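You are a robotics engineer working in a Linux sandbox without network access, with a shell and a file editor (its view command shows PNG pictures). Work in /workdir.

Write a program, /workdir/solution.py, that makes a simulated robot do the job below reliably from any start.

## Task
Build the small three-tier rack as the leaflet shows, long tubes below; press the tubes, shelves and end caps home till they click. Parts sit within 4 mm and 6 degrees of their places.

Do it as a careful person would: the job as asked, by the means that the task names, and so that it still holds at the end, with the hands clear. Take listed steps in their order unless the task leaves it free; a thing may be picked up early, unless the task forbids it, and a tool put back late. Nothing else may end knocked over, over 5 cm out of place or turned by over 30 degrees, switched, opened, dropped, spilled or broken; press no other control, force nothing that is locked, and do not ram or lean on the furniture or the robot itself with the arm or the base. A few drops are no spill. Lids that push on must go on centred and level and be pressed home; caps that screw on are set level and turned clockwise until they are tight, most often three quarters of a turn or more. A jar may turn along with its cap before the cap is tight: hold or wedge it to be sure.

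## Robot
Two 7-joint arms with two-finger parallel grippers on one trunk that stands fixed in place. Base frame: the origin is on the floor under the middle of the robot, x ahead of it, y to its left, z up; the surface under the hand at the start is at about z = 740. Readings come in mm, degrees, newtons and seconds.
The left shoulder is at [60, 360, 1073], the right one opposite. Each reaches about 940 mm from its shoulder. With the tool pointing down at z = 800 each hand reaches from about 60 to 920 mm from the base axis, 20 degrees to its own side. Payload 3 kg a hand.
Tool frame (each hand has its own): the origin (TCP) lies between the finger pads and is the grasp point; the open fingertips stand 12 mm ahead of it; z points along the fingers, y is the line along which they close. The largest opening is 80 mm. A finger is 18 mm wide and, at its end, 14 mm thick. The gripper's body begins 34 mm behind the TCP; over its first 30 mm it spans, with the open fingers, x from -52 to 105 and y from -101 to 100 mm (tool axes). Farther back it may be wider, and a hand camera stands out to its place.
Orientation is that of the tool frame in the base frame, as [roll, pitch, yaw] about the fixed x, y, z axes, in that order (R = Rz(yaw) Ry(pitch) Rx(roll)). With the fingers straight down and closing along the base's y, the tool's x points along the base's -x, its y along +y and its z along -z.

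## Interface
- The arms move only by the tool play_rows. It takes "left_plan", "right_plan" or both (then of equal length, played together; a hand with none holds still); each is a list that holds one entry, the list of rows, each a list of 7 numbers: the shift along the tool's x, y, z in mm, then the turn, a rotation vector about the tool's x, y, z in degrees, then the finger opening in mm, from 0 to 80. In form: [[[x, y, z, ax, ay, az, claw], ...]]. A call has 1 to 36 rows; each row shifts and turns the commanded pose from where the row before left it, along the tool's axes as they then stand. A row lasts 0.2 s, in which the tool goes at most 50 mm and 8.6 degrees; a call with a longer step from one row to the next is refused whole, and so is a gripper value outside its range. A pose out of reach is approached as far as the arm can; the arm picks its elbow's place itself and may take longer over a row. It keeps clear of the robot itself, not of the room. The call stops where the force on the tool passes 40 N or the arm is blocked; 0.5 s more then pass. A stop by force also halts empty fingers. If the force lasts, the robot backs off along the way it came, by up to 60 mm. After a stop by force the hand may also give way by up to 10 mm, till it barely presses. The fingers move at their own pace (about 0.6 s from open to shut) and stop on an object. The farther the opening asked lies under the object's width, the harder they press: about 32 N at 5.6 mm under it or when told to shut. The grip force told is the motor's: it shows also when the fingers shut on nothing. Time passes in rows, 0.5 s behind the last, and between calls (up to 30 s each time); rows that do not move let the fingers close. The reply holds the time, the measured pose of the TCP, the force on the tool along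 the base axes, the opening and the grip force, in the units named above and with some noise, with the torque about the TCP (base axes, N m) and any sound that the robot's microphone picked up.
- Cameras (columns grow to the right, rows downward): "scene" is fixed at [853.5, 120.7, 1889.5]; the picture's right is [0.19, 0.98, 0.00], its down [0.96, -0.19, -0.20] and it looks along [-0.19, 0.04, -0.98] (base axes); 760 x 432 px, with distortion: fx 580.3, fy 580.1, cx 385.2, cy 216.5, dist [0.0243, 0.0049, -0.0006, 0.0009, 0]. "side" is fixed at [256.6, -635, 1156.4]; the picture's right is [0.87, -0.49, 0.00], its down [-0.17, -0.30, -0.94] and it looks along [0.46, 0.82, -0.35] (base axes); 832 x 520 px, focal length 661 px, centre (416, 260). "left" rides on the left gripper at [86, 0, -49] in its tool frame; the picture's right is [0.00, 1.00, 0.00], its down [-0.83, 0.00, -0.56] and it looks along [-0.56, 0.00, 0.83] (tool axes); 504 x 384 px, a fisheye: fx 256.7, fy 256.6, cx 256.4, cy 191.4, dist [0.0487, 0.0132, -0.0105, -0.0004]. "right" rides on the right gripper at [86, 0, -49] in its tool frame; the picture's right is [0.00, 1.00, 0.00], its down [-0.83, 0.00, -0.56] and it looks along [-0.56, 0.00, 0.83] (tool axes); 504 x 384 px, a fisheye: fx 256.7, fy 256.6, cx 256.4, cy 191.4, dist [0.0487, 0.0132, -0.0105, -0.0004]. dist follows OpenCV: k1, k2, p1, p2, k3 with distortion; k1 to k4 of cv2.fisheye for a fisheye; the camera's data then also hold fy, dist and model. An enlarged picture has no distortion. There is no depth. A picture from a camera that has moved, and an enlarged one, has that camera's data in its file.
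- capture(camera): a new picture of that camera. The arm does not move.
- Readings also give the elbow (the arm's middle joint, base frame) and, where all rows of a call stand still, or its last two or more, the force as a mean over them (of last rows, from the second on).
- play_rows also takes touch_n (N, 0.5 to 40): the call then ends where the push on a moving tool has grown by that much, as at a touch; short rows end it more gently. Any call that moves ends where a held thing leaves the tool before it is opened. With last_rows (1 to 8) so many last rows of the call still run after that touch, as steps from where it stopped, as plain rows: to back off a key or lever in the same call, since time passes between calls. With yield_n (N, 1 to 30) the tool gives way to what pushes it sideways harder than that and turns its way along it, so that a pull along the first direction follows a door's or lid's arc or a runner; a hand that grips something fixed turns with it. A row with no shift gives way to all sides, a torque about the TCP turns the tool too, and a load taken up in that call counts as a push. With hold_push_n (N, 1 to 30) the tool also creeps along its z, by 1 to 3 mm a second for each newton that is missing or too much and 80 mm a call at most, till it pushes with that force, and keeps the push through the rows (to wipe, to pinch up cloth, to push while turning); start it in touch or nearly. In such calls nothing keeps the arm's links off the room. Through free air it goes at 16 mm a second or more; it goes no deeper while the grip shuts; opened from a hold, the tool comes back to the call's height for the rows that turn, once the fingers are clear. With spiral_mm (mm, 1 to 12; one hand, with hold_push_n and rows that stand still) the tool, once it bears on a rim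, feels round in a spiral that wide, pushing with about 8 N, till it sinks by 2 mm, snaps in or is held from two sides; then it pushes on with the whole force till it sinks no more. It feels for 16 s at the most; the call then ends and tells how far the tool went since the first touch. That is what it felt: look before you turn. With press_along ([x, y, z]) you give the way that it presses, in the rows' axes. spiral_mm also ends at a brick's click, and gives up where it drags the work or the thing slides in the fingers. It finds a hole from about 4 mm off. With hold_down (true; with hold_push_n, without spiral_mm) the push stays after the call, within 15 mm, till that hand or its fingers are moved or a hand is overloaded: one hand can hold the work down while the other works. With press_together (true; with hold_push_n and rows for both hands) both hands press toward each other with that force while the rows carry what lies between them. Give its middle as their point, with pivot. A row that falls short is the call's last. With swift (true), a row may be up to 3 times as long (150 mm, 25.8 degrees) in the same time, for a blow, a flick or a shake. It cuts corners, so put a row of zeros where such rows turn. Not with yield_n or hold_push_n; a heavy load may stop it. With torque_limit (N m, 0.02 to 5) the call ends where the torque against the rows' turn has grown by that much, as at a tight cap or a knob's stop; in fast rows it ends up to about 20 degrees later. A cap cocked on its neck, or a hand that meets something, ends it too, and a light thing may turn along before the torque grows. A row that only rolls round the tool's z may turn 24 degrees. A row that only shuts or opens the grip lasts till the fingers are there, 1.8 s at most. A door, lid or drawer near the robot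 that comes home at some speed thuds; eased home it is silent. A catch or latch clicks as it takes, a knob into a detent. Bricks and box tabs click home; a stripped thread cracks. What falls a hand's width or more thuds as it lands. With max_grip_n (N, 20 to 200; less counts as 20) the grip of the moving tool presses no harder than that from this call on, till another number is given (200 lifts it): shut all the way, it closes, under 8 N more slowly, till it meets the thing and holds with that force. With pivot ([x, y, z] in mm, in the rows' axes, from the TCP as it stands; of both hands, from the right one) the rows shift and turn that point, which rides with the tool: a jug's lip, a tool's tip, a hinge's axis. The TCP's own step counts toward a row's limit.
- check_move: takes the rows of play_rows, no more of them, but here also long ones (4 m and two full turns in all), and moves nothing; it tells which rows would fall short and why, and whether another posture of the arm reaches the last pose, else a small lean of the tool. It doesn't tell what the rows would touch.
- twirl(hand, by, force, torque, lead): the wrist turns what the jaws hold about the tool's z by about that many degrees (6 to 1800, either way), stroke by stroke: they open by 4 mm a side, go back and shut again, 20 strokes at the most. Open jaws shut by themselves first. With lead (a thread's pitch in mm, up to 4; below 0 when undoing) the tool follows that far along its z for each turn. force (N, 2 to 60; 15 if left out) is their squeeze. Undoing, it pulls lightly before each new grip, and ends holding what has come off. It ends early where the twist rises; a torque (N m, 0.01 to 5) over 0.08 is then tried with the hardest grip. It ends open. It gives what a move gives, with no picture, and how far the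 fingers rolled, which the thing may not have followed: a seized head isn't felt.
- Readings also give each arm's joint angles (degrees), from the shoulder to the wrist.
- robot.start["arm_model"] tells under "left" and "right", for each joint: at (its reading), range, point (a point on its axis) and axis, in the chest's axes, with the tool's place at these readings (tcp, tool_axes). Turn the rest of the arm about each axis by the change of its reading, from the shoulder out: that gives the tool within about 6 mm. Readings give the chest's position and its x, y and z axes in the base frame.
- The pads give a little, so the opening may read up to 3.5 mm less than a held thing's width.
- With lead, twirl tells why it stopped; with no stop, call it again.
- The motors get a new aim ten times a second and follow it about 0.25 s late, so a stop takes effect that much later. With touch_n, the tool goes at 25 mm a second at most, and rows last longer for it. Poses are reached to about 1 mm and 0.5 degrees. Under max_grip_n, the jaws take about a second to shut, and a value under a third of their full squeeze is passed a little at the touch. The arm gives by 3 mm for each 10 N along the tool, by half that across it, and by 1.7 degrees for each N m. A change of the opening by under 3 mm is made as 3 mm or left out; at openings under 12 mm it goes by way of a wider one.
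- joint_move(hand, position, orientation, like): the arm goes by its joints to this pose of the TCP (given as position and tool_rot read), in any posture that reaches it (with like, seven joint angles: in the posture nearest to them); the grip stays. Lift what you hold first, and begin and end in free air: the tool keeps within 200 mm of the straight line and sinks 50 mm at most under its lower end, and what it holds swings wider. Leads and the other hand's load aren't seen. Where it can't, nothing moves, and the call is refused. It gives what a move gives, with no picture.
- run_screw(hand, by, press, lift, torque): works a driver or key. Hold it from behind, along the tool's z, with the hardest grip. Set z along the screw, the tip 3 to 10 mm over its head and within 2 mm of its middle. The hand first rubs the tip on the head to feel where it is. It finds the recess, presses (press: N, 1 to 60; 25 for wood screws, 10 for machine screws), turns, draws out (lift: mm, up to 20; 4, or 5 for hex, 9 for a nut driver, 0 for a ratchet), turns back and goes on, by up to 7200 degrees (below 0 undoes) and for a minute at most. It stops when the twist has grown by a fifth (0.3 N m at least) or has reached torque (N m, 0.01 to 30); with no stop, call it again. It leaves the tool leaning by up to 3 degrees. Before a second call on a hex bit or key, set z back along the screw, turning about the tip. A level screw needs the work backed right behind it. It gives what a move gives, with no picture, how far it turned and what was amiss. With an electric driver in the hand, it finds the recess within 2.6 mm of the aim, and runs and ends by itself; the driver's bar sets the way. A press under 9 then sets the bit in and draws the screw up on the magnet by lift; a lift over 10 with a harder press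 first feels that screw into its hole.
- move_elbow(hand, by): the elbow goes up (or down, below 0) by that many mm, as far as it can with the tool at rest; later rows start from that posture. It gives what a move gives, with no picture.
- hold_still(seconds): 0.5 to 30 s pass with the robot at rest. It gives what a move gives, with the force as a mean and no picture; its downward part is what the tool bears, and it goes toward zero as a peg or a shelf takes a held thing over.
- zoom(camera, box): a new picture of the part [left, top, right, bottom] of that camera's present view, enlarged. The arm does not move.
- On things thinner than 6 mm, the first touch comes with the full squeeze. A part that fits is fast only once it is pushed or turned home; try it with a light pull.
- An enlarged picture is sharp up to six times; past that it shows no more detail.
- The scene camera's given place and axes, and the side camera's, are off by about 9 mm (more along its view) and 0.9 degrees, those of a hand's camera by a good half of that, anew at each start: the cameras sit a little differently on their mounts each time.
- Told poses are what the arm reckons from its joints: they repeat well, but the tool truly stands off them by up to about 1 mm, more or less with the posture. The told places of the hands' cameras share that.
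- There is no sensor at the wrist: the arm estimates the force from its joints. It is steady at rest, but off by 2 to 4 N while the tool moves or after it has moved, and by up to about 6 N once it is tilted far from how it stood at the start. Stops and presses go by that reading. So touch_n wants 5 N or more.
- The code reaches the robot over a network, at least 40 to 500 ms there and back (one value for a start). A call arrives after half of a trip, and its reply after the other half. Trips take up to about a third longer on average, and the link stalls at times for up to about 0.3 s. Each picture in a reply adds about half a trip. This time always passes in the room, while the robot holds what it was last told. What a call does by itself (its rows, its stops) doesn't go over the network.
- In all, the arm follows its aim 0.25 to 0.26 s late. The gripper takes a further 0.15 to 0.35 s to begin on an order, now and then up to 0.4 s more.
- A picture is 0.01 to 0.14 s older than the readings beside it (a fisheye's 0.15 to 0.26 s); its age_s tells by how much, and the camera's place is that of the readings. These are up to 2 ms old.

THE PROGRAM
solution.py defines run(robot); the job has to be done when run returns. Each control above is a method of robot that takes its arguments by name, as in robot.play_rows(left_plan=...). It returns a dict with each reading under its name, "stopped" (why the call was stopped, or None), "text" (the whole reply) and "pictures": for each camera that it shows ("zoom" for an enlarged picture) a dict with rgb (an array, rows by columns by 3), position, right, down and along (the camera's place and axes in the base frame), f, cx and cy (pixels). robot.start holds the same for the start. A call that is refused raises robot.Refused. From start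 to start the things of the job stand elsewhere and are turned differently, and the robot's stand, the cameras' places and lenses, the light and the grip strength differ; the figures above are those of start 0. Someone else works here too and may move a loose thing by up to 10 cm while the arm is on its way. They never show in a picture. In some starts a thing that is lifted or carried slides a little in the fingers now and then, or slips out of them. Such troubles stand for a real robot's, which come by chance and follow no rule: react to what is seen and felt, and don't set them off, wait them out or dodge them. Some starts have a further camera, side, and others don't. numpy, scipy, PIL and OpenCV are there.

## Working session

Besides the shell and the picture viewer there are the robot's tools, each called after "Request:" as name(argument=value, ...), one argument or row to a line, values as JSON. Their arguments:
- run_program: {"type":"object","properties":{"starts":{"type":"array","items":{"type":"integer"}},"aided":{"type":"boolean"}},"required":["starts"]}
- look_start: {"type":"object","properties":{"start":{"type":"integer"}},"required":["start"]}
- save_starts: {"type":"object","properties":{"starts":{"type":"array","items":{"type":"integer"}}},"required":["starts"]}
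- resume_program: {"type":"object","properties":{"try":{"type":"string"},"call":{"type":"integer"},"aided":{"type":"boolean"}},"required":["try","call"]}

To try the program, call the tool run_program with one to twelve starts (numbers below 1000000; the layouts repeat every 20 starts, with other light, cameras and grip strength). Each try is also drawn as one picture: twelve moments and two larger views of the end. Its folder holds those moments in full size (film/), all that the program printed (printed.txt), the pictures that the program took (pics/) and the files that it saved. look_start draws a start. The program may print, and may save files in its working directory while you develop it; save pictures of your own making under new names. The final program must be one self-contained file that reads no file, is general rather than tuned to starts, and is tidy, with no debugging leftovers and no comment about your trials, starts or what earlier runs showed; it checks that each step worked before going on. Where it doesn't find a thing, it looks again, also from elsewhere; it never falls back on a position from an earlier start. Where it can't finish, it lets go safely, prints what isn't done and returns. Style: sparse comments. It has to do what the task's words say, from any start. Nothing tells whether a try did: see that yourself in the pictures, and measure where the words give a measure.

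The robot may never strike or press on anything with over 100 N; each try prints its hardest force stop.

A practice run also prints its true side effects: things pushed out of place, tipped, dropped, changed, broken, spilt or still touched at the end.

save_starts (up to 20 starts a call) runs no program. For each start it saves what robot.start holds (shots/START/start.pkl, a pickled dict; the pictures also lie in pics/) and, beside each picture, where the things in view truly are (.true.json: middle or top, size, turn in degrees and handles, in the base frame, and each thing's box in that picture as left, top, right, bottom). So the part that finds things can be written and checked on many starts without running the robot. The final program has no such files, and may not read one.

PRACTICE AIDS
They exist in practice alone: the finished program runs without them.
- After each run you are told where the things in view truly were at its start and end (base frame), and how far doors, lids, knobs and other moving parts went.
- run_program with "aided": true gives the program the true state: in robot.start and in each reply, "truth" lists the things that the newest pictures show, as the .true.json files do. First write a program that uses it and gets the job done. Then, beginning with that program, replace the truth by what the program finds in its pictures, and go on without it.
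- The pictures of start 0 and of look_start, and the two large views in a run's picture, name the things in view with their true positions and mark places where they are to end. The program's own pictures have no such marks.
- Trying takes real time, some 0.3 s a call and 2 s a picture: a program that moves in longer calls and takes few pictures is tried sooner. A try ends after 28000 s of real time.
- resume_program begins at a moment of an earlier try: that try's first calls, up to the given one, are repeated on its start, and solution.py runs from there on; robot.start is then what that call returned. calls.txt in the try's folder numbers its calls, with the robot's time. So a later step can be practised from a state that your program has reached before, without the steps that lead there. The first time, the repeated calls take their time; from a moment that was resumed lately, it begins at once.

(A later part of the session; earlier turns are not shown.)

```bash
cd /workdir; sed -n 560,1020p solution.py
```

```text
def ramp(x, lo, hi):
    return np.clip((x - lo) / (hi - lo), 0, 1)


def disc(radius):
    return cv2.getStructuringElement(cv2.MORPH_ELLIPSE, (2 * int(radius / CELL) + 1,) * 2)


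def stencil(shape, yaw):
    """The mean over the cells where shape(x, y) holds, as a filter kernel."""
    x, y = CELL * np.mgrid[-48:49, -48:49]
    c, s = np.cos(np.radians(yaw)), np.sin(np.radians(yaw))
    mask = shape(abs(c * x + s * y), abs(c * y - s * x))
    return (mask / mask.sum()).astype(np.float32)


def match(terms, yaws):
    """Best score and yaw in each cell; a term is (map, shape, weight)."""
    scores = np.array([sum(weight * cv2.filter2D(image, -1, stencil(shape, yaw)) for image, shape, weight in terms)
                       for yaw in yaws])
    return scores.max(0), np.asarray(yaws)[scores.argmax(0)]


def peaks(score, yaw, floor, apart, most):
    score = score.copy()
    for _ in range(most):
        best = np.unravel_index(score.argmax(), score.shape)
        if score[best] < floor:
            return
        yield flat(*GRID[best], TABLE, yaw[best])
        score[norm(GRID - GRID[best], axis=2) < apart] = -np.inf


class Terrain:
    """The table with the shelves and the block on it, as ground for a tube to lie on."""

    def __init__(self, things):
        self.heights, self.bars = np.full(GRID.shape[:2], TABLE), []
        for thing in things:
            x, y, _ = abs(apply(inv(thing.T), grid_at(0))).transpose(2, 0, 1)
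            areas = [((x < 100) & (y < 46), BLOCK.height)]
            if thing.kind in SHELVES:
                areas = [((x < 83) & (y < 56), CLOTH_HEIGHT), ((abs(x - 105) < 6) & (y < 56), BAR_HEIGHT),
                         (np.hypot(x - 105, y - 52) < 9, SOCKET_HEIGHT)]
                self.bars += [apply(thing.T, Box((99 * s, -61, 7), (111 * s, 61, 35)).corners()) for s in (-1, 1)]
            for area, height in areas:
                self.heights[area] = thing.T[2, 3] + height

    def lay(self, kind, stands):
        """How a tube rests along the x axis of each level pose: with its middle as low as can be."""
        along, tilts = np.linspace(-0.5, 0.5, 31) * kind.height, np.arange(-30, 31)
        under = np.float32(self.heights[cells(apply_each(stands, along[:, None] * [1, 0, 0]))])
        middles = (under[:, None] - np.float32(np.tan(np.radians(tilts))[:, None] * along)).max(2) + 0.01 * abs(tilts)
        leaning = np.array([frame(R=rot([0, 90 - tilt, 0])) @ flat(0, 0, -kind.height / 2) for tilt in tilts])
        poses = stands @ leaning[middles.argmin(1)]
        poses[:, 2, 3] += middles.min(1) + kind.size[0] / 2 - stands[:, 2, 3]
        return poses

    def best_lying(self, views, kind, stands):
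        """A tube's edges mirror what lies round it, but its back shows as a stripe that is paler or of another hue."""
        poses, beyond, scores = self.lay(kind, stands), np.array([3, 6, 9]), 0
        points = apply_each(poses, np.r_[-beyond, kind.height + beyond, np.linspace(2, kind.height - 2, 24)][:, None] * UP)
        for view in views:
            image, aside = np.log(view.image + 15), unit(np.cross(poses[:, None, :3, 2], points - view.eye))
            for bar in self.bars:
                if view.inside(view.project(bar)).any():
                    cv2.fillConvexPoly(image, cv2.convexHull(np.int32(view.project(bar))), [np.nan] * 3)
            across = np.array([sample(image, view.project(points + k * aside)) for k in (-7.5, 7.5, -3, -1, 1, 3)])
            sides, back = across[:2], across[2:].mean(0)
            contrast = np.maximum(back.min(2) - sides.min(3).max(0), 0) + 2 * (back - sides).std(3).min(0)
            shown = np.nan_to_num(contrast / (contrast + 0.25), nan=0.3) * view.inside(view.project(points))
            scores += (shown[:, 6:].mean(1) - 0.5 * shown[:, :6].mean(1)) / len(views)
        return Part(kind, poses[scores.argmax()]), scores.max()

    def locate(self, views, tube):
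        for span, step in (14, 2), (2.4, 0.6):
            moves = np.array([flat(2 * x, y, 0, turn) for x, y, turn in product(steps(span, step), repeat=3)])
            tube, quality = self.best_lying(views, tube.kind, level(tube.stand) @ moves)
        return tube, quality


def nearest(views, T, count, blockers=()):
    """The wide pictures that show the place best."""
    def rank(view):
        points = T[:3, 3] + [[50, 0, 10], [0, 0, 10], [-50, 0, 10]]
        seen = view.sees(points) & ~hidden(blockers, points, view.eye, 6)
        return norm(view.eye - T[:3, 3]) + 300 * (~seen).sum()
    return sorted(views, key=rank)[:count]


class Survey:
    """Colour maps of the table, merged from wide pictures."""
    COLOURS = ("table", "dark", "red", "blue", "wood", "other", "green")

    def __init__(self, views, blockers=()):
        self.views, self.blockers, self.layers = views, list(blockers), {}
        hands = {view.hand for view in views}
        tints = {hand: self.table_tint([view for view in views if view.hand == hand]) for hand in hands}
        self.colours = [self.classify(view, tints[view.hand]) for view in views]

    @staticmethod
    def tint(image):
        log = np.log(image + 10)
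        return log[..., [0, 2]] - log[..., 1:2]

    def table_tint(self, views):
        ground = grid_at(TABLE)[::3, ::3]
        tints = np.vstack([self.tint(sample(view.image, view.project(ground)))[
            view.sees(ground) & (norm(ground - view.eye, axis=2) < 480)] for view in views])
        greenness = -tints.sum(1)
        centre = np.median(tints[greenness > np.percentile(greenness, 50)], axis=0)
        for _ in range(5):
            centre = np.median(tints[norm(tints - centre, axis=1) < 0.08], axis=0)
        return centre

    def classify(self, view, table_tint):
        tint = self.tint(view.image) - table_tint
        red, blue = tint[..., 0], tint[..., 1]
        light = view.image.mean(2)
        alike = ramp(norm(tint, axis=2), 0.125, 0.08)
        bare = (alike * (light > 0.5 * np.median(light[alike > 0.5]))).astype(np.float32)
        spread = [cv2.GaussianBlur(cv2.resize(image, None, fx=0.25, fy=0.25, interpolation=cv2.INTER_AREA), (0, 0), 7)
                  for image in (bare * light, bare)]
        around = cv2.resize((spread[0] + 1e-3 * np.median(light)) / (spread[1] + 1e-3), light.shape[::-1])
        dark = ramp(light / around, 0.65, 0.45) * ramp(norm(tint, axis=2), 0.5, 0.35)
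        table = alike * (1 - dark)
        wood = ramp(red, 0.12, 0.2) * ramp(blue, -0.06, -0.13)
        layers = table, dark, ramp(red, 0.5, 0.65), ramp(blue, 0.3, 0.42), wood, 1 - table, -(red + blue) / 2
        return np.dstack(layers).astype(np.float16)

    def layer(self, colour, height):
        """How much of that colour the pictures show at that height over the table; near pictures count more."""
        if height not in self.layers:
            points, total, weights = grid_at(TABLE + height), 0, 0
            for view, colours in zip(self.views, self.colours):
                seen = view.sees(points)
                seen[seen] = ~hidden(self.blockers, points[seen], view.eye, 6)
                weight = np.float32(seen * (400 / norm(points - view.eye, axis=2)) ** 6)[..., None]
                total, weights = total + sample(np.float32(colours), view.project(points)) * weight, weights + weight
            unseen = np.float32([-(name == "green") for name in self.COLOURS])
            self.layers[height] = np.where(weights > 1e-4, total / (weights + 1e-9), unseen)
        return self.layers[height][..., self.COLOURS.index(colour)].copy()

    def nearest(self, T, count):
        return nearest(self.views, T, count, self.blockers)

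    def find_large(self, kind, taken):
        """Pose of a shelf or the block, or None."""
        other = self.layer("other", CLOTH_HEIGHT)
        if kind is BLACK:
            colour = other - sum(self.layer(name, CLOTH_HEIGHT) for name in ("red", "blue", "wood"))
        else:
            colour = self.layer({RED: "red", BLUE: "blue", BLOCK: "wood"}[kind], CLOTH_HEIGHT)
        a, b = (98, 44) if kind is BLOCK else (81, 54)
        long, wide = kind.size[0] / 2, kind.size[1] / 2
        terms = [(colour, lambda x, y: (x < a) & (y < b), 1.0),
                 (other, lambda x, y: (x < long + 22) & (y < wide + 22) & ((x > long + 4) | (y > wide + 4)), -0.7)]
        if kind is BLACK:
            terms += [(other, lambda x, y: (abs(x - 100) < 9) & (y < 58), 0.3)]
        else:
            terms += [(colour, lambda x, y: (x < a + 16) & (y < b + 16) & ((x > a + 4) | (y > b + 4)), -0.5)]
        score, yaw = match(terms, np.arange(0, 180, 5))
        score[taken] = -1
        found = [locate(self.nearest(T, 1), kind.model, T, 15, 7.5, blockers=self.blockers)
                 for T in peaks(score, yaw, 0.3, 60, 3)]
        T, quality = likeliest(found)
        return T if quality > 0.3 else None

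    def find_tubes(self, block):
        """The tubes that may stand in the block, likeliest first; each row holds one length."""
        views, rows = self.nearest(block.T, 3), []
        blockers = block.model + self.blockers
        for kind, holes in product(TUBES, (HOLES[:4], HOLES[4:])):
            tubes = [Part(kind, block.T @ flat(x, y, HOLE_FLOOR)) for x, y in holes]
            rows.append([(fit(views, kind.model, tube.T, [1, 1] + [0.01] * 4, (3, 2), blockers=blockers)[1], tube)
                         for tube in tubes])
        found = max(rows[0] + rows[3], rows[1] + rows[2], key=lambda found: sum(quality for quality, _ in found))
        return [tube for quality, tube in sorted(found, key=lambda f: -f[0]) if quality > 0.1]

    def table_top(self, parts):
        """The cells that are bare table or lie under or between the parts."""
        top = self.layer("table", 0) > 0.5
        rows = top.mean(1) > 0.3 * top.mean(1).max()
        green = cv2.GaussianBlur(self.layer("green", 0), (0, 0), 1)
        top &= np.percentile(green[rows], 80, axis=0) > -0.045
        top |= footprint(parts, 6)
        top = cv2.morphologyEx(top.astype(np.uint8), cv2.MORPH_OPEN, disc(7))
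        _, labels, stats, _ = cv2.connectedComponentsWithStats(top)
        top = (labels == 1 + stats[1:, cv2.CC_STAT_AREA].argmax()).astype(np.uint8)
        top = cv2.morphologyEx(np.pad(top, 40), cv2.MORPH_CLOSE, disc(75))[40:-40, 40:-40]
        return top > 0

    def match_outline(self, kind, lean, allowed, floor, yaws):
        """Like match, but by the edges in the nearest pictures."""
        model, places = placed(kind.model, resting(kind, lean)), grid_at(TABLE + floor)[allowed]
        scores = np.zeros((len(yaws), *allowed.shape), np.float32)
        for score, yaw in zip(scores, yaws):
            T = flat(*places.mean(0), yaw)
            score[allowed] = np.mean([edge_scores(view, model, [T], apply(inv(T), places), CELL)[:, 0]
                                      for view in self.nearest(T, 5)], axis=0)
        return scores.max(0), np.asarray(yaws)[scores.argmax(0)]

    def spot(self, kind, lean, terms, allowed, floor, blockers, count):
        """Parts at the best matches of a template, or else of their outline, with a score and how well they are seen."""
        yaws = [0] if kind in ROUND and not lean else np.arange(0, 180, 4)
        score, yaw = match(terms, yaws) if terms else self.match_outline(kind, lean, allowed, floor, yaws)
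        for T in peaks(np.where(allowed, score, 0), yaw, 0.3 if kind in ROUND else 0.4, 18, 3 * count):
            guess = Part(kind, raised(T, floor) @ resting(kind, lean))
            seen, quality = locate_part(self.nearest(raised(T, floor), 2), guess, 4, 3, blockers=blockers + self.blockers)
            yield quality + score[cells(T[:3, 3])], quality, Part(kind, seen)

    def find_small(self, wanted, allowed, blockers=(), floor=0):
        """Panels and caps in the allowed cells, that high over the table: a few more than wanted, likeliest first."""
        low, middle, high = (self.layer("dark", floor + height) for height in (9, 26, 44))
        tall = np.minimum(np.minimum(low, middle), high)
        standing = [(tall, lambda x, y: np.hypot(x, y - 52) < 7, 0.6), (tall, lambda x, y: (x < 2.5) & (y < 42), 0.4),
                    (tall, lambda x, y: (abs(x - 15) < 4) & (y < 40), -0.3)]
        found = list(self.spot(PANEL, 0, standing, allowed, floor, [*blockers], wanted[PANEL]))
        free = allowed & ~footprint(self.best_apart(found, wanted[PANEL], 0.42), 15)
        grey = free * (self.layer("other", floor + 9) - sum(self.layer(name, floor + 9) for name in ("red", "blue", "wood")))
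        lying = [(grey, lambda x, y: (x < 23) & (y < 58), 1.0),
                 (grey, lambda x, y: (x < 42) & (y < 78) & ((x > 31) | (y > 67)), -1.0)]
        found += self.spot(PANEL, 90, lying, free, floor, [*blockers], wanted[PANEL])
        panels = self.best_apart(found, wanted[PANEL] + 2, 0.25)
        sure = panels[:wanted[PANEL]]
        dot = [(low, lambda x, y: np.hypot(x, y) < 10, 1.0), (low, lambda x, y: abs(np.hypot(x, y) - 23) < 3, -1.0)]
        found = self.spot(CAP, 0, dot, allowed & ~footprint(sure, 9), floor, [*blockers, *models(sure)], wanted[CAP])
        return panels + self.best_apart(found, wanted[CAP] + 2, 0.2)

    def find_lying(self, tube, allowed, blockers):
        other, half = self.layer("other", 5) - self.layer("dark", 5), tube.height / 2
        stroke = [(other, lambda x, y: (x < half - 3) & (y < 3.5), 1.0),
                  (other, lambda x, y: (x < half) & (abs(y - 15) < 4), -1.0)]
        return self.best_apart(self.spot(tube, 90, stroke, allowed, 0, blockers, 1), 2, 0.3)

    def find_near(self, part, floors):
        """Looks for the outline alone, as tubes mirror the table and dark parts are lost on the black shelf."""
        near, found = norm(GRID - part.xy, axis=2) < 80, []
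        for area, floor in floors:
            for lean, allowed in (0, near & area), (90, near & (distance_map(area) > 20) & (floor > 0)):
                if allowed.any() and (not lean or part.kind is PANEL):
                    found += self.spot(part.kind, lean, None, allowed, floor, [], 1)
        return self.best_apart(found, 3, 0.4)

    def find_lying_near(self, tube, terrain):
        views, shifts = self.nearest(tube.T, 3), np.array([flat(x, y, 0) for x in steps(110, 12) for y in steps(110, 3)])
        found = [terrain.best_lying(views, tube.kind, flat(*tube.xy, TABLE, yaw) @ shifts) for yaw in range(0, 180, 4)]
        return self.best_apart([(quality, quality, part) for part, quality in found], 3, 0.27)

    @staticmethod
    def best_apart(found, count, floor):
        parts = []
        for _, quality, part in sorted(found, key=lambda f: -f[0]):
            inner = (part.surface + part.surface.mean(0)) / 2
            clash = any(other.kind.box.distance(apply(inv(other.T), inner)).min() < 0 for other in parts)
            if quality > floor and not clash and len(parts) < count:
                parts.append(part)
        return parts


# ---------------------------------------------------------------- the arms

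UPPER_ARM, FOREARM, HAND_LENGTH, WRIST_OFFSET = 326.6, 392.8, 207.0, 88.0
FOREARM_BALLS = np.array([(0, 0, 66), (0, 75, 60), (75, 75, 56), (150, 55, 56), (220, 0, 72)])
HAND_BOXES = [Box((-36, -102, -125), (36, 102, -34)), Box((-54, -35, -125), (-30, 35, -42)),
              Box((30, -9, -115), (80, 9, -55)), Box((66, -16, -76), (107, 16, -34)), Box((-62, -62, -300), (62, 62, -115))]


def pitch(vector, outward):
    return np.degrees(np.arctan2((vector * outward).sum(-1), -vector[..., 2]))


class Arm:
    def __init__(self, robot, side):
        self.robot, self.side, self.sign = robot, side, 1 if side == "left" else -1
        self.reading = robot.start
        self.shoulder = np.add(robot.start["chest position"], robot.start["arm_model"][side]["point"][1])
        self.lens = robot.start["pictures"][side]
        self.mount = inv(self.pose) @ camera_pose(self.lens)
        self.error = np.zeros(6)
        self.opening = min(self.read("grip_width"), 80)
        self.home = down((390, 390 * self.sign, 1130))
        self.load = self.taken = self.let_go = self.grip = self.pushing_at = None
        self.parked = self.clicked = self.knocked = False

    def read(self, name):
        return self.reading[f"{self.side}_{name}"]

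    @property
    def pose(self):
        return frame(self.read("position"), Rotation.from_euler("xyz", self.read("tool_rot"), degrees=True).as_matrix())

    def heading(self, position):
        offset = position[..., :2] - self.shoulder[:2]
        return np.degrees(np.arctan2(offset[..., 1], offset[..., 0]))

    def roll(self, poses):
        """About the angle of the last joint."""
        return wrap(self.sign * (yaw_of(poses) - self.heading(poses[..., :3, 3])) + 45) - 45

    def posture(self, poses):
        """Wrist, elbow and a measure of awkwardness (infinite out of reach) for tool poses, with the elbow up."""
        axis = poses[:, :3, 2]
        flange = poses[:, :3, 3] - HAND_LENGTH * axis
        outward = unit((flange - self.shoulder) * [1, 1, 0])
        wrist = flange - WRIST_OFFSET * unit(outward - (outward * axis).sum(1)[:, None] * axis)
        span = norm(wrist - self.shoulder, axis=1)
        along = (wrist - self.shoulder) / span[:, None]
        foot = (UPPER_ARM ** 2 - FOREARM ** 2 + span ** 2) / (2 * span)
        rise = np.sqrt(np.maximum(UPPER_ARM ** 2 - foot ** 2, 0))
        elbow = self.shoulder + foot[:, None] * along + rise[:, None] * unit(UP - along[:, 2:] * along)
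        bend = pitch(wrist - elbow, outward) - 12 - pitch(axis, outward)
        sideways = np.degrees(np.arcsin(abs((axis * np.cross(UP, outward)).sum(1))))
        skew = sideways / np.maximum(abs(bend), 8)
        roll = self.roll(poses)
        cost = 4 * ramp(span, 660, 705) ** 2 + 2 * ramp(span, 300, 250) + 3 * skew + (roll / 110) ** 2 + sideways / 20
        reached = (span < 705) & (span > 250) & (bend > -25) & (skew < 0.9) & (roll > -185) & (roll < 98)
        return wrist, elbow, np.where(reached, cost, np.inf)

    def balls(self, poses):
        """Centres of the FOREARM_BALLS. The forearm bulges out on the inner side of the wrist."""
        wrist, elbow, _ = self.posture(poses)
        inner = self.sign * unit(np.cross(wrist - self.shoulder, UP))
        return np.stack([wrist + along * unit(elbow - wrist) + aside * inner for along, aside, _ in FOREARM_BALLS], 1)

    def line(self, start, goal, step=40.0):
        turn = (self.sign * (self.roll(goal) - self.roll(start))
                + self.heading(goal[:3, 3]) - self.heading(start[:3, 3]))
        rest = rotvec(start[:3, :3].T @ rot([0, 0, -turn]) @ goal[:3, :3])
        shift = goal[:3, 3] - start[:3, 3]
        count = int(max(1, np.ceil(norm(shift) / step), np.ceil((abs(turn) + norm(rest)) / 8.2)))
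        return [frame(start[:3, 3] + t * shift, rot([0, 0, t * turn]) @ start[:3, :3] @ rot(t * rest))
                for t in np.arange(1, count + 1) / count]

    def play(self, poses, **options):
        """Plays the poses. Returns whether a touch ended the move; any other stop is trouble."""
        self.parked = False
        for first in range(0, len(poses), 36):
            batch = poses[first:first + 36]
            start = poses[first - 1] if first else self.pose if self.pushing_at is None else self.pushing_at
            rows = [[*map(float, untwist(inv(a) @ b)), float(self.opening)] for a, b in zip([start] + batch, batch)]
            self.reading = self.robot.play_rows(**{self.side + "_plan": [rows]}, **options)
            self.pushing_at = batch[-1] if "touch_n" in options and not self.reading["stopped"] else None
            self.clicked |= "snap" in str(self.reading.get("heard", ""))
            self.check_load()
            if self.reading["stopped"]:
                if "touch_n" in options:
                    return True
                raise Trouble(f"the {self.side} arm was stopped: {self.reading['stopped']}")
        if norm(self.pose[:3, 3] - poses[-1][:3, 3]) > 12 and "touch_n" not in options:
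            raise Trouble(f"the {self.side} arm fell short")
        return False

    def check_load(self):
        if self.load and not self.holds():
            self.unload()
            raise Slipped(f"the {self.let_go.kind.name} left the fingers")

    def unload(self):
        self.let_go, self.load = Part(self.load.kind, self.pose @ self.load.T), None

    def straighten(self):
        """Straight moves let the elbow wander sideways; this brings it back with the tool at rest."""
        joints, pose = self.read("joint angles"), self.pose
        if abs(joints[2]) > 16:
            like = [-self.sign * self.heading(pose[:3, 3]), joints[1], 0, joints[3], 0, joints[5], self.roll(pose)]
            try:
                self.reading = self.robot.joint_move(hand=self.side, position=self.read("position"),
                                                     orientation=self.read("tool_rot"), like=[*map(float, like)])
            except self.robot.Refused:
                return
            self.check_load()

    def follow(self, waypoints, step=40.0, rest=0, **options):
        poses = [self.pose]
        for goal in waypoints:
            poses += self.line(poses[-1], goal, step)
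        return self.play(poses[1:] + poses[-1:] * rest, **options)

    def lift(self, height, step=30.0):
        self.follow([raised(self.pose, height)], step)

    def lower(self, start, goal, step=4.0, touch=7.0):
        """Feels its way from start down to goal. Returns by how much it stays above the goal."""
        self.follow([start, goal], step, touch_n=touch)
        return self.pose[2, 3] - goal[2, 3]

    def set_opening(self, opening):
        self.opening = opening
        self.play([self.pose])

    def release(self):
        self.unload()
        self.set_opening(self.grip.opening)

    def holds(self):
        low, high = self.grip.widths
        return low < self.read("grip_width") < high

    def look(self, points=None):
        """A wide picture, or an enlarged one that takes in the points."""
        if points is None:
            picture = self.robot.capture(camera=self.side)["pictures"][self.side]
        else:
            uv = project(self.lens, self.pose @ self.mount, points)
            size = np.array(self.lens["rgb"].shape[1::-1])
            half = np.clip(np.ptp(uv, axis=0) / 2 + 10, 75, size / 2)
            middle = np.clip((uv.min(0) + uv.max(0)) / 2, half, size - half)
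            low, high = np.clip([middle - half, middle + half], 0, size)
            picture = self.robot.zoom(camera=self.side, box=[float(v) for v in (*low, *high)])["pictures"]["zoom"]
        return View(picture, self.pose, self.read("grip_width"), self.error)


# ---------------------------------------------------------------- what stands where

@dataclass(eq=False)
class Grip:
    spot: tuple
    yaws: tuple
    opening: float
    widths: tuple
    hover: float
    tips: float = 2.5
    cost: float = 0


GRIPS = {PANEL: Grip((0, 0, 46), (90,), 30, (1.2, 4.5), 70), CAP: Grip((0, 0, 15), (90,), 42, (20, 25), 55),
         **{kind: Grip((105, 0, 24), (-90, 90), 12, (5.5, 9.5), 65) for kind in SHELVES},
         **{kind: Grip((0, 0, kind.height - 21), (90,), 30, (7, 11), 51) for kind in TUBES}}
BY_SLEEVE = Grip((0, 52, 44), (60, 90, 120, 240, 270, 300), 34, (15, 19.5), 70, cost=3)
OFF_CENTRE = [replace(GRIPS[BLACK], spot=(105, y, 24), cost=8) for y in (-26, 26)]
TOPPLED = {PANEL: Grip((0, 52, 26), (), 68, (47, 54), 75), CAP: Grip((0, 0, 9), (), 42, (20, 25), 55),
           **{kind: replace(GRIPS[kind], spot=(0, 0, 16), tips=1.5) for kind in TUBES}}
YAWS_AND_TILTS_TO_PASS_ON = {PANEL: [(-90, 0), (-90, 10), (-90, 20), (90, -10), (90, -20), (90, -35)],
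                             CAP: [(0, -15), (0, -25)], **{kind: [(0, 0), (0, 15), (0, -15)] for kind in TUBES}}
MEETING_PLACE = (520, 0, 1190)


def alike(kind, T):
    """The poses in which a part of that kind looks the same."""
    step = 360 if lean_of(T) > 1 else 10 if kind in ROUND else 180
    return np.array([T @ flat(0, 0, 0, turn) for turn in range(0, 360, step)])


def grasp_at(spot, grip, yaw, tilt):
    """The tool at a spot over the floor z = 0, raised if the fingertips would come too low."""
    overhang = 12 * np.cos(np.radians(tilt)) + 9 * abs(np.sin(np.radians(tilt)))
    return down((*spot[:2], max(spot[2], grip.tips + overhang)), yaw, tilt)


def grasps(part, grip, tilt=0):
    poses = alike(part.kind, part.T) if part.kind in GRIPS else part.T[None]
    return np.concatenate([poses @ grasp_at(grip.spot, grip, yaw, tilt) for yaw in grip.yaws])


def meeting(giver, load):
    """Where the hands meet in a V to pass on a part that was taken toppled: the giver's, the taker's and its pose."""
    kind, middle = load.kind, raised(HERE, load.kind.height / 2)
    leaning = frame(MEETING_PLACE, rot([(78 if kind is CAP else 45) * giver.sign, 0, 0])) @ inv(middle)
```

```bash
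cd /workdir; sed -n 1020,1510p solution.py
```

```text
    leaning = frame(MEETING_PLACE, rot([(78 if kind is CAP else 45) * giver.sign, 0, 0])) @ inv(middle)
    pose = leaning @ flat(0, 0, 0, 90)
    flips = [HERE] + [middle @ frame(R=rot([180, 0, 0])) @ inv(middle)] * (kind is not CAP)
    giving = min((pose @ turn @ flip @ inv(load.T) for turn in alike(kind, HERE) for flip in flips),
                 key=lambda tool: tool[0 if kind is PANEL else 2, 0] + tool[2, 2])
    if kind is PANEL:
        away = np.sign(MEETING_PLACE[0] - giving[0, 3])
        return giving, leaning @ down((15 * away, 0, 45), 0, -20 * away), pose
    return giving, leaning @ down(GRIPS[kind].spot), pose


@dataclass
class Rack:
    """The topmost shelf of the rack, with the parts on it in that shelf's frame."""
    deck: Part
    fittings: tuple = ()

    def solids(self, *kinds):
        return models(part for part in self.fittings if part.kind in kinds)

    @property
    def model(self):
        return self.deck.kind.model + self.solids(LONG, SHORT)

    @property
    def fitted(self):
        return [Part(part.kind, self.deck.T @ part.T) for part in self.fittings]

    @property
    def clutter(self):
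        return placed(self.solids(PANEL, CAP), self.deck.T)

    @property
    def surface(self):
        boxes = [Box((-114, -61, TABLE - self.deck.T[2, 3]), (114, 61, CLOTH_HEIGHT))]
        boxes += [Box((x - 7, y - 7, CLOTH_HEIGHT), (x + 7, y + 7, SOCKET_HEIGHT)) for x, y in SOCKETS]
        return apply(self.deck.T, np.vstack([box.surface() for box in boxes] + [part.surface for part in self.fittings]))

    def block(self, top):
        """A box round the rack up to that height, as a model."""
        return [(Box((-114, -61, TABLE), (114, 61, top)), raised(self.deck.T, -self.deck.T[2, 3]))]

    @property
    def post_top(self):
        return max(part.T[2, 3] + part.kind.height for part in self.fittings)

    def seats(self, kind):
        """Where parts of that kind are still missing, in the deck's frame."""
        if kind in TUBES:
            seats = [flat(x, y, SOCKET_HEIGHT - SOCKET_DEPTH) for x, y in SOCKETS]
        elif kind is PANEL:
            seats = [flat(x, 0, SOCKET_HEIGHT) for x in (-105, 105)]
        elif kind is CAP:
            seats = [flat(x, y, SOCKET_HEIGHT - CAP_DEPTH) for x, y in SOCKETS]
        else:
            seats = [flat(0, 0, self.post_top - SOCKET_DEPTH)]
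        return [seat for seat in seats if not any(norm(seat[:3, 3] - part.T[:3, 3]) < 1 for part in self.fittings)]

    def entry(self, kind):
        """How far over its seat a part first meets the rack."""
        return self.post_top - SOCKET_HEIGHT if kind is PANEL else CAP_DEPTH if kind is CAP else SOCKET_DEPTH

    def shortfall(self, kind):
        """How far over its seat a panel is let go, as the hand can't go down between long tubes."""
        return max(0, self.entry(kind) - GRIPS[PANEL].spot[2] - 35) if kind is PANEL else 0

    def goal(self, kind, seat):
        return raised(self.deck.T @ seat, self.shortfall(kind))

    def plus(self, kind, seat):
        if kind in SHELVES:
            return Rack(Part(kind, self.deck.T @ seat))
        return Rack(self.deck, (*self.fittings, Part(kind, seat)))

    def moved_to(self, T):
        return Rack(Part(self.deck.kind, flat(*T[:2, 3], self.deck.T[2, 3], yaw_of(T))), self.fittings)

    def as_load(self):
        """The whole rack as one part, and its grips: the top of a tube, or else an end bar of the top shelf."""
        rise, posts = self.deck.T[2, 3] - TABLE, [part for part in self.fittings if part.kind in TUBES]
        grips = [replace(GRIPS[part.kind], spot=(*part.xy, rise + self.post_top - 8), yaws=(-90, 90), hover=60)
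                 for part in posts] or [replace(GRIPS[BLACK], spot=(x, 0, rise + CLOTH_HEIGHT)) for x in (-105, 105)]
        size = (*BLACK.size[:2], self.surface[:, 2].max() - TABLE)
        return Part(Kind("rack", placed(self.model, raised(HERE, rise)), size), raised(self.deck.T, -rise)), grips


class Room:
    """The table top, and what may stand up beside it (a wall) and on its far side (the leaflet, leaning back)."""

    def __init__(self, top, swept):
        self.top = top
        self.edge_distance = distance_map(top)
        spanned = GRID[0, top.any(0), 1]
        self.sides = min(spanned.min(), swept[0]), max(spanned.max(), swept[1])
        behind = np.cumsum(top[::-1], axis=0)[::-1] == 0
        self.far_distance = distance_map(~(behind & top.any(0)))
        self.known_spots = {}

    def clearance(self, points):
        y = points[..., 1]
        leant = points[..., :2] - 0.3 * (points[..., 2:] - TABLE) * [1, 0]
        return np.minimum(np.minimum(y - self.sides[0], self.sides[1] - y), self.far_distance[cells(leant)])

    def spots(self, kind, *groups):
        """Level poses all over the table, with their distances from its edge, its far side and each group of parts."""
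        if kind not in self.known_spots:
            poses = np.array([flat(x, y, TABLE, turn) for x, y in GRID[::6, ::6][self.edge_distance[::6, ::6] > 25]
                              for turn in ((0,) if kind is CAP else range(0, 180, 15)) if 340 < x < 840])
            foot = kind.surface[kind.surface[:, 2] == 0]
            covered = np.vstack([np.int32(np.ravel_multi_index(cells(apply_each(some, foot)), GRID.shape[:2]))
                                 for some in np.array_split(poses, 12)])
            inside = self.edge_distance.take(covered).min(1) > 20
            self.known_spots[kind] = poses[inside], covered[inside]
        poses, covered = self.known_spots[kind]
        fields = [self.edge_distance, self.far_distance] + [distance_map(~footprint(group, 0)) for group in groups]
        return poses, [field.take(covered).min(1) for field in fields]


@dataclass
class World:
    room: Room
    parts: list
    rack: Rack = None

    def of(self, *kinds):
        """The upright parts of those kinds."""
        return [part for part in self.parts if part.kind in kinds and not part.lean]

    @property
    def large(self):
        """The things that a part may fall onto."""
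        return self.of(BLUE, RED, BLOCK) + ([self.rack.deck] if self.rack else [])

    def beside(self, part):
        """The solids that may hide the part."""
        solids = models(other for other in self.parts if other is not part and norm(other.xy - part.xy) < 220)
        if self.rack:
            solids += self.rack.block(self.rack.deck.T[2, 3]) + models([self.rack.deck, *self.rack.fitted])
        return solids

    def without(self, *parts):
        return World(self.room, [part for part in self.parts if part not in parts], self.rack)

    def with_rack(self, rack):
        return World(self.room, self.parts, rack)

    def with_part(self, part):
        """The world once that part is set down; the black shelf then is the rack."""
        if part.kind is BLACK:
            return self.with_rack(Rack(part))
        return World(self.room, self.parts + [part], self.rack)

    def clearances(self, arm, poses, opening, load=None):
        """For each tool pose the gap (up to 30) to the things on the table, and the gap to the room."""
        things = np.vstack([thing.surface for thing in self.parts + [self.rack] if thing] + [[0, 0, 0]])
        solids = [(box, HERE) for box in HAND_BOXES + finger_boxes(opening)]
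        solids += [(load.kind.box, load.T)] if load else []
        corners = np.vstack([apply(pose, box.corners()) for box, pose in solids])
        reached, balls = apply_each(poses, corners), arm.balls(poses)
        near = things[((things > reached.min((0, 1)) - 30) & (things < reached.max((0, 1)) + 30)).all(1)]
        local = apply_each(inv(poses), near)
        close = ((local > corners.min(0) - 30) & (local < corners.max(0) + 30)).all(2)
        gaps = np.full(close.shape, 30.0)
        gaps[close] = np.min([box.distance(apply(inv(pose), local[close])) for box, pose in solids], axis=0)
        forearm = (KDTree(things).query(balls)[0] - FOREARM_BALLS[:, 2]).min(1)
        table = np.minimum(reached[:, :8 * len(HAND_BOXES), 2].min(1), (balls[..., 2] - FOREARM_BALLS[:, 2]).min(1)) - TABLE
        walls = np.minimum(self.room.clearance(reached).min(1), self.room.clearance(balls[:, 0]) - 60)
        return np.min([gaps.min(1, initial=30), forearm, table], axis=0), walls

    def costs(self, arm, poses, opening, hover=0.0, margin=0.0):
        """How poor each pose is for reach and room; infinite where it can't be taken."""
        poses = np.array(poses)
        cost = np.maximum(arm.posture(poses)[2], arm.posture(flat(0, 0, hover) @ poses)[2])
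        apart = norm(poses[:, :2, 3] - arm.home[:2, 3] * [1, -1], axis=1)
        cost += np.where(apart < 230, np.inf, 2 * ramp(apart, 330, 230) + ramp(arm.sign * poses[:, 1, 3], 0, -240))
        able = np.isfinite(cost)
        if able.any():
            gaps, walls = self.clearances(arm, poses[able], opening)
            walls -= margin
            cost[able] += np.where((gaps < 2) | (walls < -10), np.inf,
                                   6 * ramp(gaps, 16, 2) ** 2 + 8 * ramp(walls, 45, -10) ** 2)
        return cost

    def take_cost(self, arm, part):
        grip = GRIPS[part.kind]
        return self.costs(arm, grasps(part, grip), grip.opening, grip.hover).min()

    def best_goal(self, arm, load, goal, grip):
        """The cost of bringing a load (in the tool's frame) to the goal, and the best of the poses that look alike."""
        goals = alike(load.kind, goal)
        cost = self.costs(arm, goals @ inv(load.T), grip.opening, hover=50)
        return cost.min(), goals[cost.argmin()]

    def route(self, arm, goal):
        """Waypoints that go up and across, clear of everything, and end over the goal."""
        start = arm.pose
        hub = np.array([540, 170 * arm.sign, max(start[2, 3], goal[2, 3])])
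        ways = [[goal], [frame(goal[:3, 3], start[:3, :3]), goal], [frame(start[:3, 3], goal[:3, :3]), goal],
                [frame(hub, start[:3, :3]), frame(hub, goal[:3, :3]), goal]]
        best_cost, best = np.inf, None
        for detour, way in enumerate(ways):
            if detour >= best_cost:
                break
            poses = [start]
            for T in way:
                poses += arm.line(poses[-1], T)
            poses = self.over_things(arm, np.array(poses))
            walls = self.clearances(arm, poses, arm.read("grip_width"), arm.load)[1]
            tighter = max(0, min(walls[0], walls[-1], 40) - walls.min())
            cost = detour + tighter / 3 + 30 * np.isinf(arm.posture(poses)[2][1:]).sum()
            if cost < best_cost:
                best_cost, best = cost, list(poses)
        if best_cost > 100:
            raise Trouble(f"no way for the {arm.side} arm")
        return best

    def over_things(self, arm, poses):
        """Raises a path until the hand and its load pass over everything, in one arch."""
        lowest = arm.load.surface if arm.load else [[0, 0, 12]]
        hanging = poses[0, 2, 3] - apply(poses[0], lowest)[:, 2].min()
        poses[:, 2, 3] = np.maximum(poses[:, 2, 3], TABLE + 62 + hanging)
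        low = np.arange(len(poses))
        for _ in range(30):
            low = low[self.clearances(arm, poses[low], max(arm.opening, arm.read("grip_width")), arm.load)[0] < 24]
            if not len(low):
                break
            poses[low, 2, 3] += 14
        z = np.pad(poses[:, 2, 3], 1, "edge")
        z = np.max([z[:-2], z[1:-1], z[2:]], axis=0)
        poses[:, 2, 3] = np.minimum(np.maximum.accumulate(z), np.maximum.accumulate(z[::-1])[::-1])
        return poses


# ---------------------------------------------------------------- planning

TILTS = (0, 8, -8, 15, -15, 20, -20, 25, -25, 30, -35, -45)


@dataclass
class Move:
    """A part is brought to `goal`: onto a seat of the rack, or else onto the table. A taker may take it over."""
    cost: float = np.inf
    arm: Arm = None
    part: Part = None
    grip: Grip = None
    grasp: np.ndarray = None
    goal: np.ndarray = None
    seat: np.ndarray = None
    taker: Arm = None

    def __bool__(self):
        return bool(np.isfinite(self.cost))

    def __lt__(self, other):
        return self.cost < other.cost


class Slot:
    """A seat for a panel or cap, in the world as it will be when its turn comes."""

    def __init__(self, arms, world, kind, seat, due):
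        self.arms, self.world, self.kind, self.seat, self.due = arms, world, kind, seat, due
        load = Part(kind, inv(grasps(Part(kind, HERE), GRIPS[kind])[0]))
        costs = [world.best_goal(arm, load, world.rack.goal(kind, seat), GRIPS[kind])[0] for arm in arms]
        self.extras = np.minimum(costs, 50) - min(*costs, 50)

    def strain(self, part, T):
        """How much harder than need be it is to fill this seat with the part if that stands at T."""
        if T[2, 3] > TABLE + 5:
            return 50
        others = self.world.without(part)
        return min(50, *(others.take_cost(arm, Part(self.kind, T)) + extra for arm, extra in zip(self.arms, self.extras)))


def spread_out(poses, cost, count, apart):
    """Indices of the cheapest poses, leaving out those much like an earlier one."""
    cost = cost.copy()
    while count and np.isfinite(cost.min(initial=np.inf)):
        k, count = cost.argmin(), count - 1
        yield k
        near = norm(poses[:, :2, 3] - poses[k, :2, 3], axis=1) < apart
        cost[near] += np.where(abs(wrap(yaw_of(poses[near]) - yaw_of(poses[k]), 180)) < 25, np.inf, 0.7)


class Planner:
    def __init__(self, arms):
        self.arms = arms

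    def move(self, world, part, goal, seat=None, arms=None, grips=None):
        """The best hand and grasp for bringing the part to the goal."""
        kind, others, best = part.kind, world.without(part), Move()
        grips = grips or [GRIPS[kind]] + [BY_SLEEVE] * (kind is PANEL and seat is None) + OFF_CENTRE * (kind in SHELVES)
        for grip, tilt, arm in product(grips, TILTS, arms or self.arms):
            extra = abs(tilt) / (10 if kind in TUBES else 4) + grip.cost
            if extra >= best.cost:
                continue
            options = grasps(part, grip, tilt)
            costs = others.costs(arm, options, grip.opening, grip.hover) + extra
            for k in np.argsort(costs)[:1 if kind in ROUND else 4]:
                if costs[k] < best.cost:
                    cost, turned = others.best_goal(arm, Part(kind, inv(options[k]) @ part.T), goal, grip)
                    best = min(best, Move(costs[k] + cost, arm, part, grip, options[k], turned,
                                          None if seat is None else seat @ inv(goal) @ turned))
        return best

    def pairing(self, world, todo):
        """Gives each panel and cap the slot that suits it. Returns (part, slot, strain) for each."""
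        rack, slots, pairs = world.rack, [], []
        for step, kind in enumerate(todo):
            if kind in (PANEL, CAP) and (step == 0 or todo[step - 1] is not kind):
                later = World(world.room, world.of(BLOCK, *todo[step:]), rack)
                slots += [Slot(self.arms, later, kind, seat, step == 0) for seat in rack.seats(kind)]
            rack = rack.plus(kind, rack.seats(kind)[0])
        for kind in (PANEL, CAP):
            parts, own = world.of(kind), [slot for slot in slots if slot.kind is kind]
            if parts and own:
                strains = np.array([[slot.strain(part, part.T) for slot in own] for part in parts])
                pairs += [(parts[i], own[j], strains[i, j]) for i, j in zip(*linear_sum_assignment(strains))]
        return pairs

    def free_spots(self, world, part, deck, arm):
        """Level poses for a panel or cap within the arm's reach and off the deck's place, and how poor each is."""
        poses, (edge, far, apart, clear) = world.room.spots(part.kind, world.without(part).parts, [deck])
        reach = norm(poses[:, :2, 3] - arm.shoulder[:2], axis=1)
        cost = (4 * ramp(apart, 75, 25) + 4 * ramp(clear, 190, 70) + 2 * ramp(edge, 50, 20) + 3 * ramp(far, 130, 50)
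                + 3 * ramp(reach, 660, 790) + 3 * ramp(reach, 430, 340) + norm(poses[:, :2, 3] - part.xy, axis=1) / 400)
        if part.lean and part.kind is CAP:
            cost += abs(reach - 460) / 70 + 4 * ramp(edge, 110, 30)
        cost[(apart < 25) | (clear < 45) | (reach > 820)] = np.inf
        some = list(spread_out(poses, cost, 30 if part.lean else 20, 30))
        return poses[some], cost[some]

    def aside(self, world, part, slot, deck, most=np.inf):
        """Moves a panel or cap to a free spot from where its slot is easy to fill."""
        best = Move()
        for arm in self.arms:
            poses, cost = self.free_spots(world, part, deck, arm)
            strains = np.array([slot.strain(part, T) for T in poses])
            for k in [k for k in np.argsort(cost + strains) if strains[k] < most][:3]:
                extra = cost[k] / 2 + min(strains[k], 12)
                if extra < best.cost:
                    move = self.move(world, part, poses[k], arms=[arm])
                    best = min(best, replace(move, cost=move.cost + extra))
        return best

    def pass_on(self, world, part, deck):
        """One hand takes a lying panel or tube, or an upturned cap; the other takes it over the right way up."""
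        kind, grip, others, best = part.kind, TOPPLED[part.kind], world.without(part), Move()
        if kind is CAP and part.lean < 180:
            return best
        rest, angles = resting(kind, 180 if kind is CAP else 90), YAWS_AND_TILTS_TO_PASS_ON[kind]
        stands = [part.T @ inv(rest) @ flat(0, 0, 0, turn) for turn in range(0, 360, 10 if kind is CAP else 180)]
        spot = apply(rest, grip.spot)
        tools = np.array([stand @ grasp_at(spot, grip, yaw, tilt) for stand in stands for yaw, tilt in angles])
        for giver, taker in (self.arms, self.arms[::-1]):
            taking = others.costs(giver, tools, grip.opening, grip.hover) + (1 + tools[:, 2, 2]) * 20
            if taking.min() >= best.cost:
                continue
            grasp = tools[taking.argmin()]
            _, tool, pose = meeting(giver, Part(kind, inv(grasp) @ part.T))
            if kind in TUBES:
                goals = [(world.rack.goal(kind, seat), 0, seat) for seat in world.rack.seats(kind)]
            else:
                goals = [(goal, extra, None) for goal, extra in zip(*self.free_spots(world, part, deck, taker))]
            for goal, extra, seat in goals:
                placing = others.best_goal(taker, Part(kind, inv(tool) @ pose), goal, GRIPS[kind])[0] + extra
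                best = min(best, Move(taking.min() + placing, giver, part, grip, grasp, goal, seat, taker))
        return best

    def right_cap(self, world, part, deck):
        """Takes a toppled cap and sets it down with the hand tilted the other way, so that it tips upright.

        If it lies badly for that, it is first taken from any side and laid out in a better place.
        """
        grip, others, best = TOPPLED[CAP], world.without(part), Move()
        if part.kind is not CAP:
            return best
        turns, rest = np.arange(0, 360, 10), resting(CAP, part.lean)
        stands, spot = alike(CAP, part.stand), apply(rest, grip.spot)
        askew = (turns != 0) & (part.lean < 180)
        for arm in self.arms:
            spots, poorness = self.free_spots(world, part, deck, arm)
            for tilt, (yaw, final_tilt) in product((None, *TILTS), ((180, 20), (0, -45))) if len(spots) else ():
                final = grasp_at(spot, grip, yaw, final_tilt)
                if tilt is None:
                    grasp, lean, extra = final, part.lean - 65, np.where(askew, np.inf, 0)
                else:
                    grasp, lean, extra = grasp_at(spot, grip, yaw, tilt), part.lean, 8 + abs(tilt) / 8 + 8 * askew
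                taking = others.costs(arm, stands @ grasp, grip.opening, grip.hover) + extra
                if taking.min() < best.cost:
                    places = np.array([T @ flat(0, 0, 0, arm.heading(T[:3, 3]) - yaw) for T in spots])
                    tools = places @ resting(CAP, lean) @ inv(rest) @ grasp
                    placing = poorness + others.costs(arm, tools, grip.opening, 50)
                    placing += 0 if tilt is None else others.costs(arm, places @ final, grip.opening, grip.hover)
                    taken = stands[taking.argmin()] @ grasp
                    best = min(best, Move(taking.min() + placing.min(), arm, part, grip, taken,
                                          tools[placing.argmin()] @ inv(taken) @ part.T))
        return best

    def move_base(self, world, site, todo):
        """Clears the site, frees the black shelf if need be, and then brings it there."""
        base, deck = world.of(BLACK)[0], Part(BLACK, site)
        in_the_way = [part for part in world.parts if part.kind in SMALL
                      and BLACK.box.distance(apply(inv(site), part.surface) * [1, 1, 0]).min() < 25]
        if not in_the_way:
            move = self.move(world, base, site)
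            if move.cost < 7:
                return move
            in_the_way = [part for part in world.of(PANEL, CAP)
                          if self.move(world.without(part), base, site).cost < move.cost - 3]
            if not in_the_way:
                return move
        for part, slot, _ in self.pairing(world.without(base).with_part(deck), todo):
            move = part in in_the_way and self.aside(world, part, slot, deck)
            if move:
                return move
        return Move()

    def shift_rack(self, world, todo):
        whole, grips = world.rack.as_load()
        return self.move(world.with_rack(None), whole, self.choose_site(world, todo), grips=grips)

    def next_move(self, world, site, todo):
        for part in world.parts:
            deck = world.rack.deck if world.rack else Part(BLACK, site)
            move = part.lean and (self.pass_on(world, part, deck) or self.right_cap(world, part, deck))
            if move:
                return move
        if not world.rack:
            return self.move_base(world, site, todo)
        kind, rack = todo[0], world.rack
        pairs = self.pairing(world, todo) if kind in (PANEL, CAP) or not rack.fittings else []
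        for part, slot, strain in pairs:
            move = strain > 6 and self.aside(world, part, slot, rack.deck, min(strain - 3, 5))
            if move:
                return move
        choices = [[(part, slot.seat) for part, slot, _ in pairs if slot.due]]
        if kind in TUBES and world.of(kind):
            shoulder = min((arm.shoulder for arm in self.arms), key=lambda s: norm(s[:2] - world.of(kind)[0].xy))
            farthest = max(rack.seats(kind), key=lambda seat: norm((rack.deck.T @ seat)[:3, 3] - shoulder))
            choices.append(product(world.of(kind), [farthest]))
        for choice in choices + [product(world.of(kind), rack.seats(kind))]:
            move = min((self.move(world, part, rack.goal(kind, seat), seat) for part, seat in choice), default=Move())
            if move:
                return move
        return Move()

    def rehearse(self, world, site, todo, limit):
        """The number of parts that would be left over with the rack at that site, and the cost of the whole job."""
        total = 0
        while todo and total < limit:
            move = self.next_move(world, site, todo)
            if not move:
                break
            total += 2 + move.cost + max(move.cost - 6, 0)
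            world = world.without(move.part)
            if move.seat is None:
                world = world.with_part(Part(move.part.kind, move.goal).at_rest(TABLE))
            else:
                world, todo = world.with_rack(world.rack.plus(todo[0], move.seat)), todo[1:]
        return len(todo), total

    def choose_site(self, world, todo):
        """A place for the rack that both hands reach well and that needs little clearing."""
        base = world.rack.deck if world.rack else world.of(BLACK)[0]
        loose = [part for part in world.parts if part.kind in (PANEL, CAP) or part.lean]
        groups = [world.of(BLOCK), world.of(BLUE, RED)] + [[part] for part in loose]
        poses, (edge, far, block, shelves, *gaps) = world.room.spots(BLACK, *groups)
        sockets = apply_each(poses, [(x, y, 0) for x, y in SOCKETS])[..., :2]
        left, right = (norm(sockets - arm.shoulder[:2], axis=2) for arm in self.arms)
        cost = (6 * ramp(right.max(1), 700, 790) ** 2 + 4 * ramp(left.max(1), 700, 800) ** 2
                + 4 * ramp(np.minimum(left, right).min(1), 470, 380) + 5 * ramp(block, 130, 40) ** 2
                + 4 * ramp(shelves, 120, 30) ** 2 + 2 * ramp(edge, 50, 20) + 4 * ramp(far, 170, 90)
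                + sum(0.7 * ramp(gap, 90, 60) + 0.5 * (gap < 30) for gap in gaps)
                + norm(poses[:, :2, 3] - base.xy, axis=1) / 300 + abs(wrap(yaw_of(poses) - yaw_of(base.T), 180)) / 150)
        cost[(block < 35) | (shelves < 25) | (right.max(1) > 830) | (left.max(1) > 850)] = np.inf
        if world.rack:
            cost += sum(np.where(gap < 30, np.inf, 3 * ramp(gap, 130, 30)) for gap in gaps)
        best, site = (np.inf, 400), None
        for tried, k in enumerate(spread_out(poses, cost, 16, 40)):
            if best[0] == 0 and tried >= (3 if best[1] < 130 else 6):
                break
            there = world.with_rack(world.rack and world.rack.moved_to(poses[k]))
            outcome = self.rehearse(there, poses[k], todo, 400 if best[0] else best[1])
            if outcome < best:
                best, site = outcome, poses[k]
        if site is None:
            raise Trouble("no place for the rack")
        return site
```

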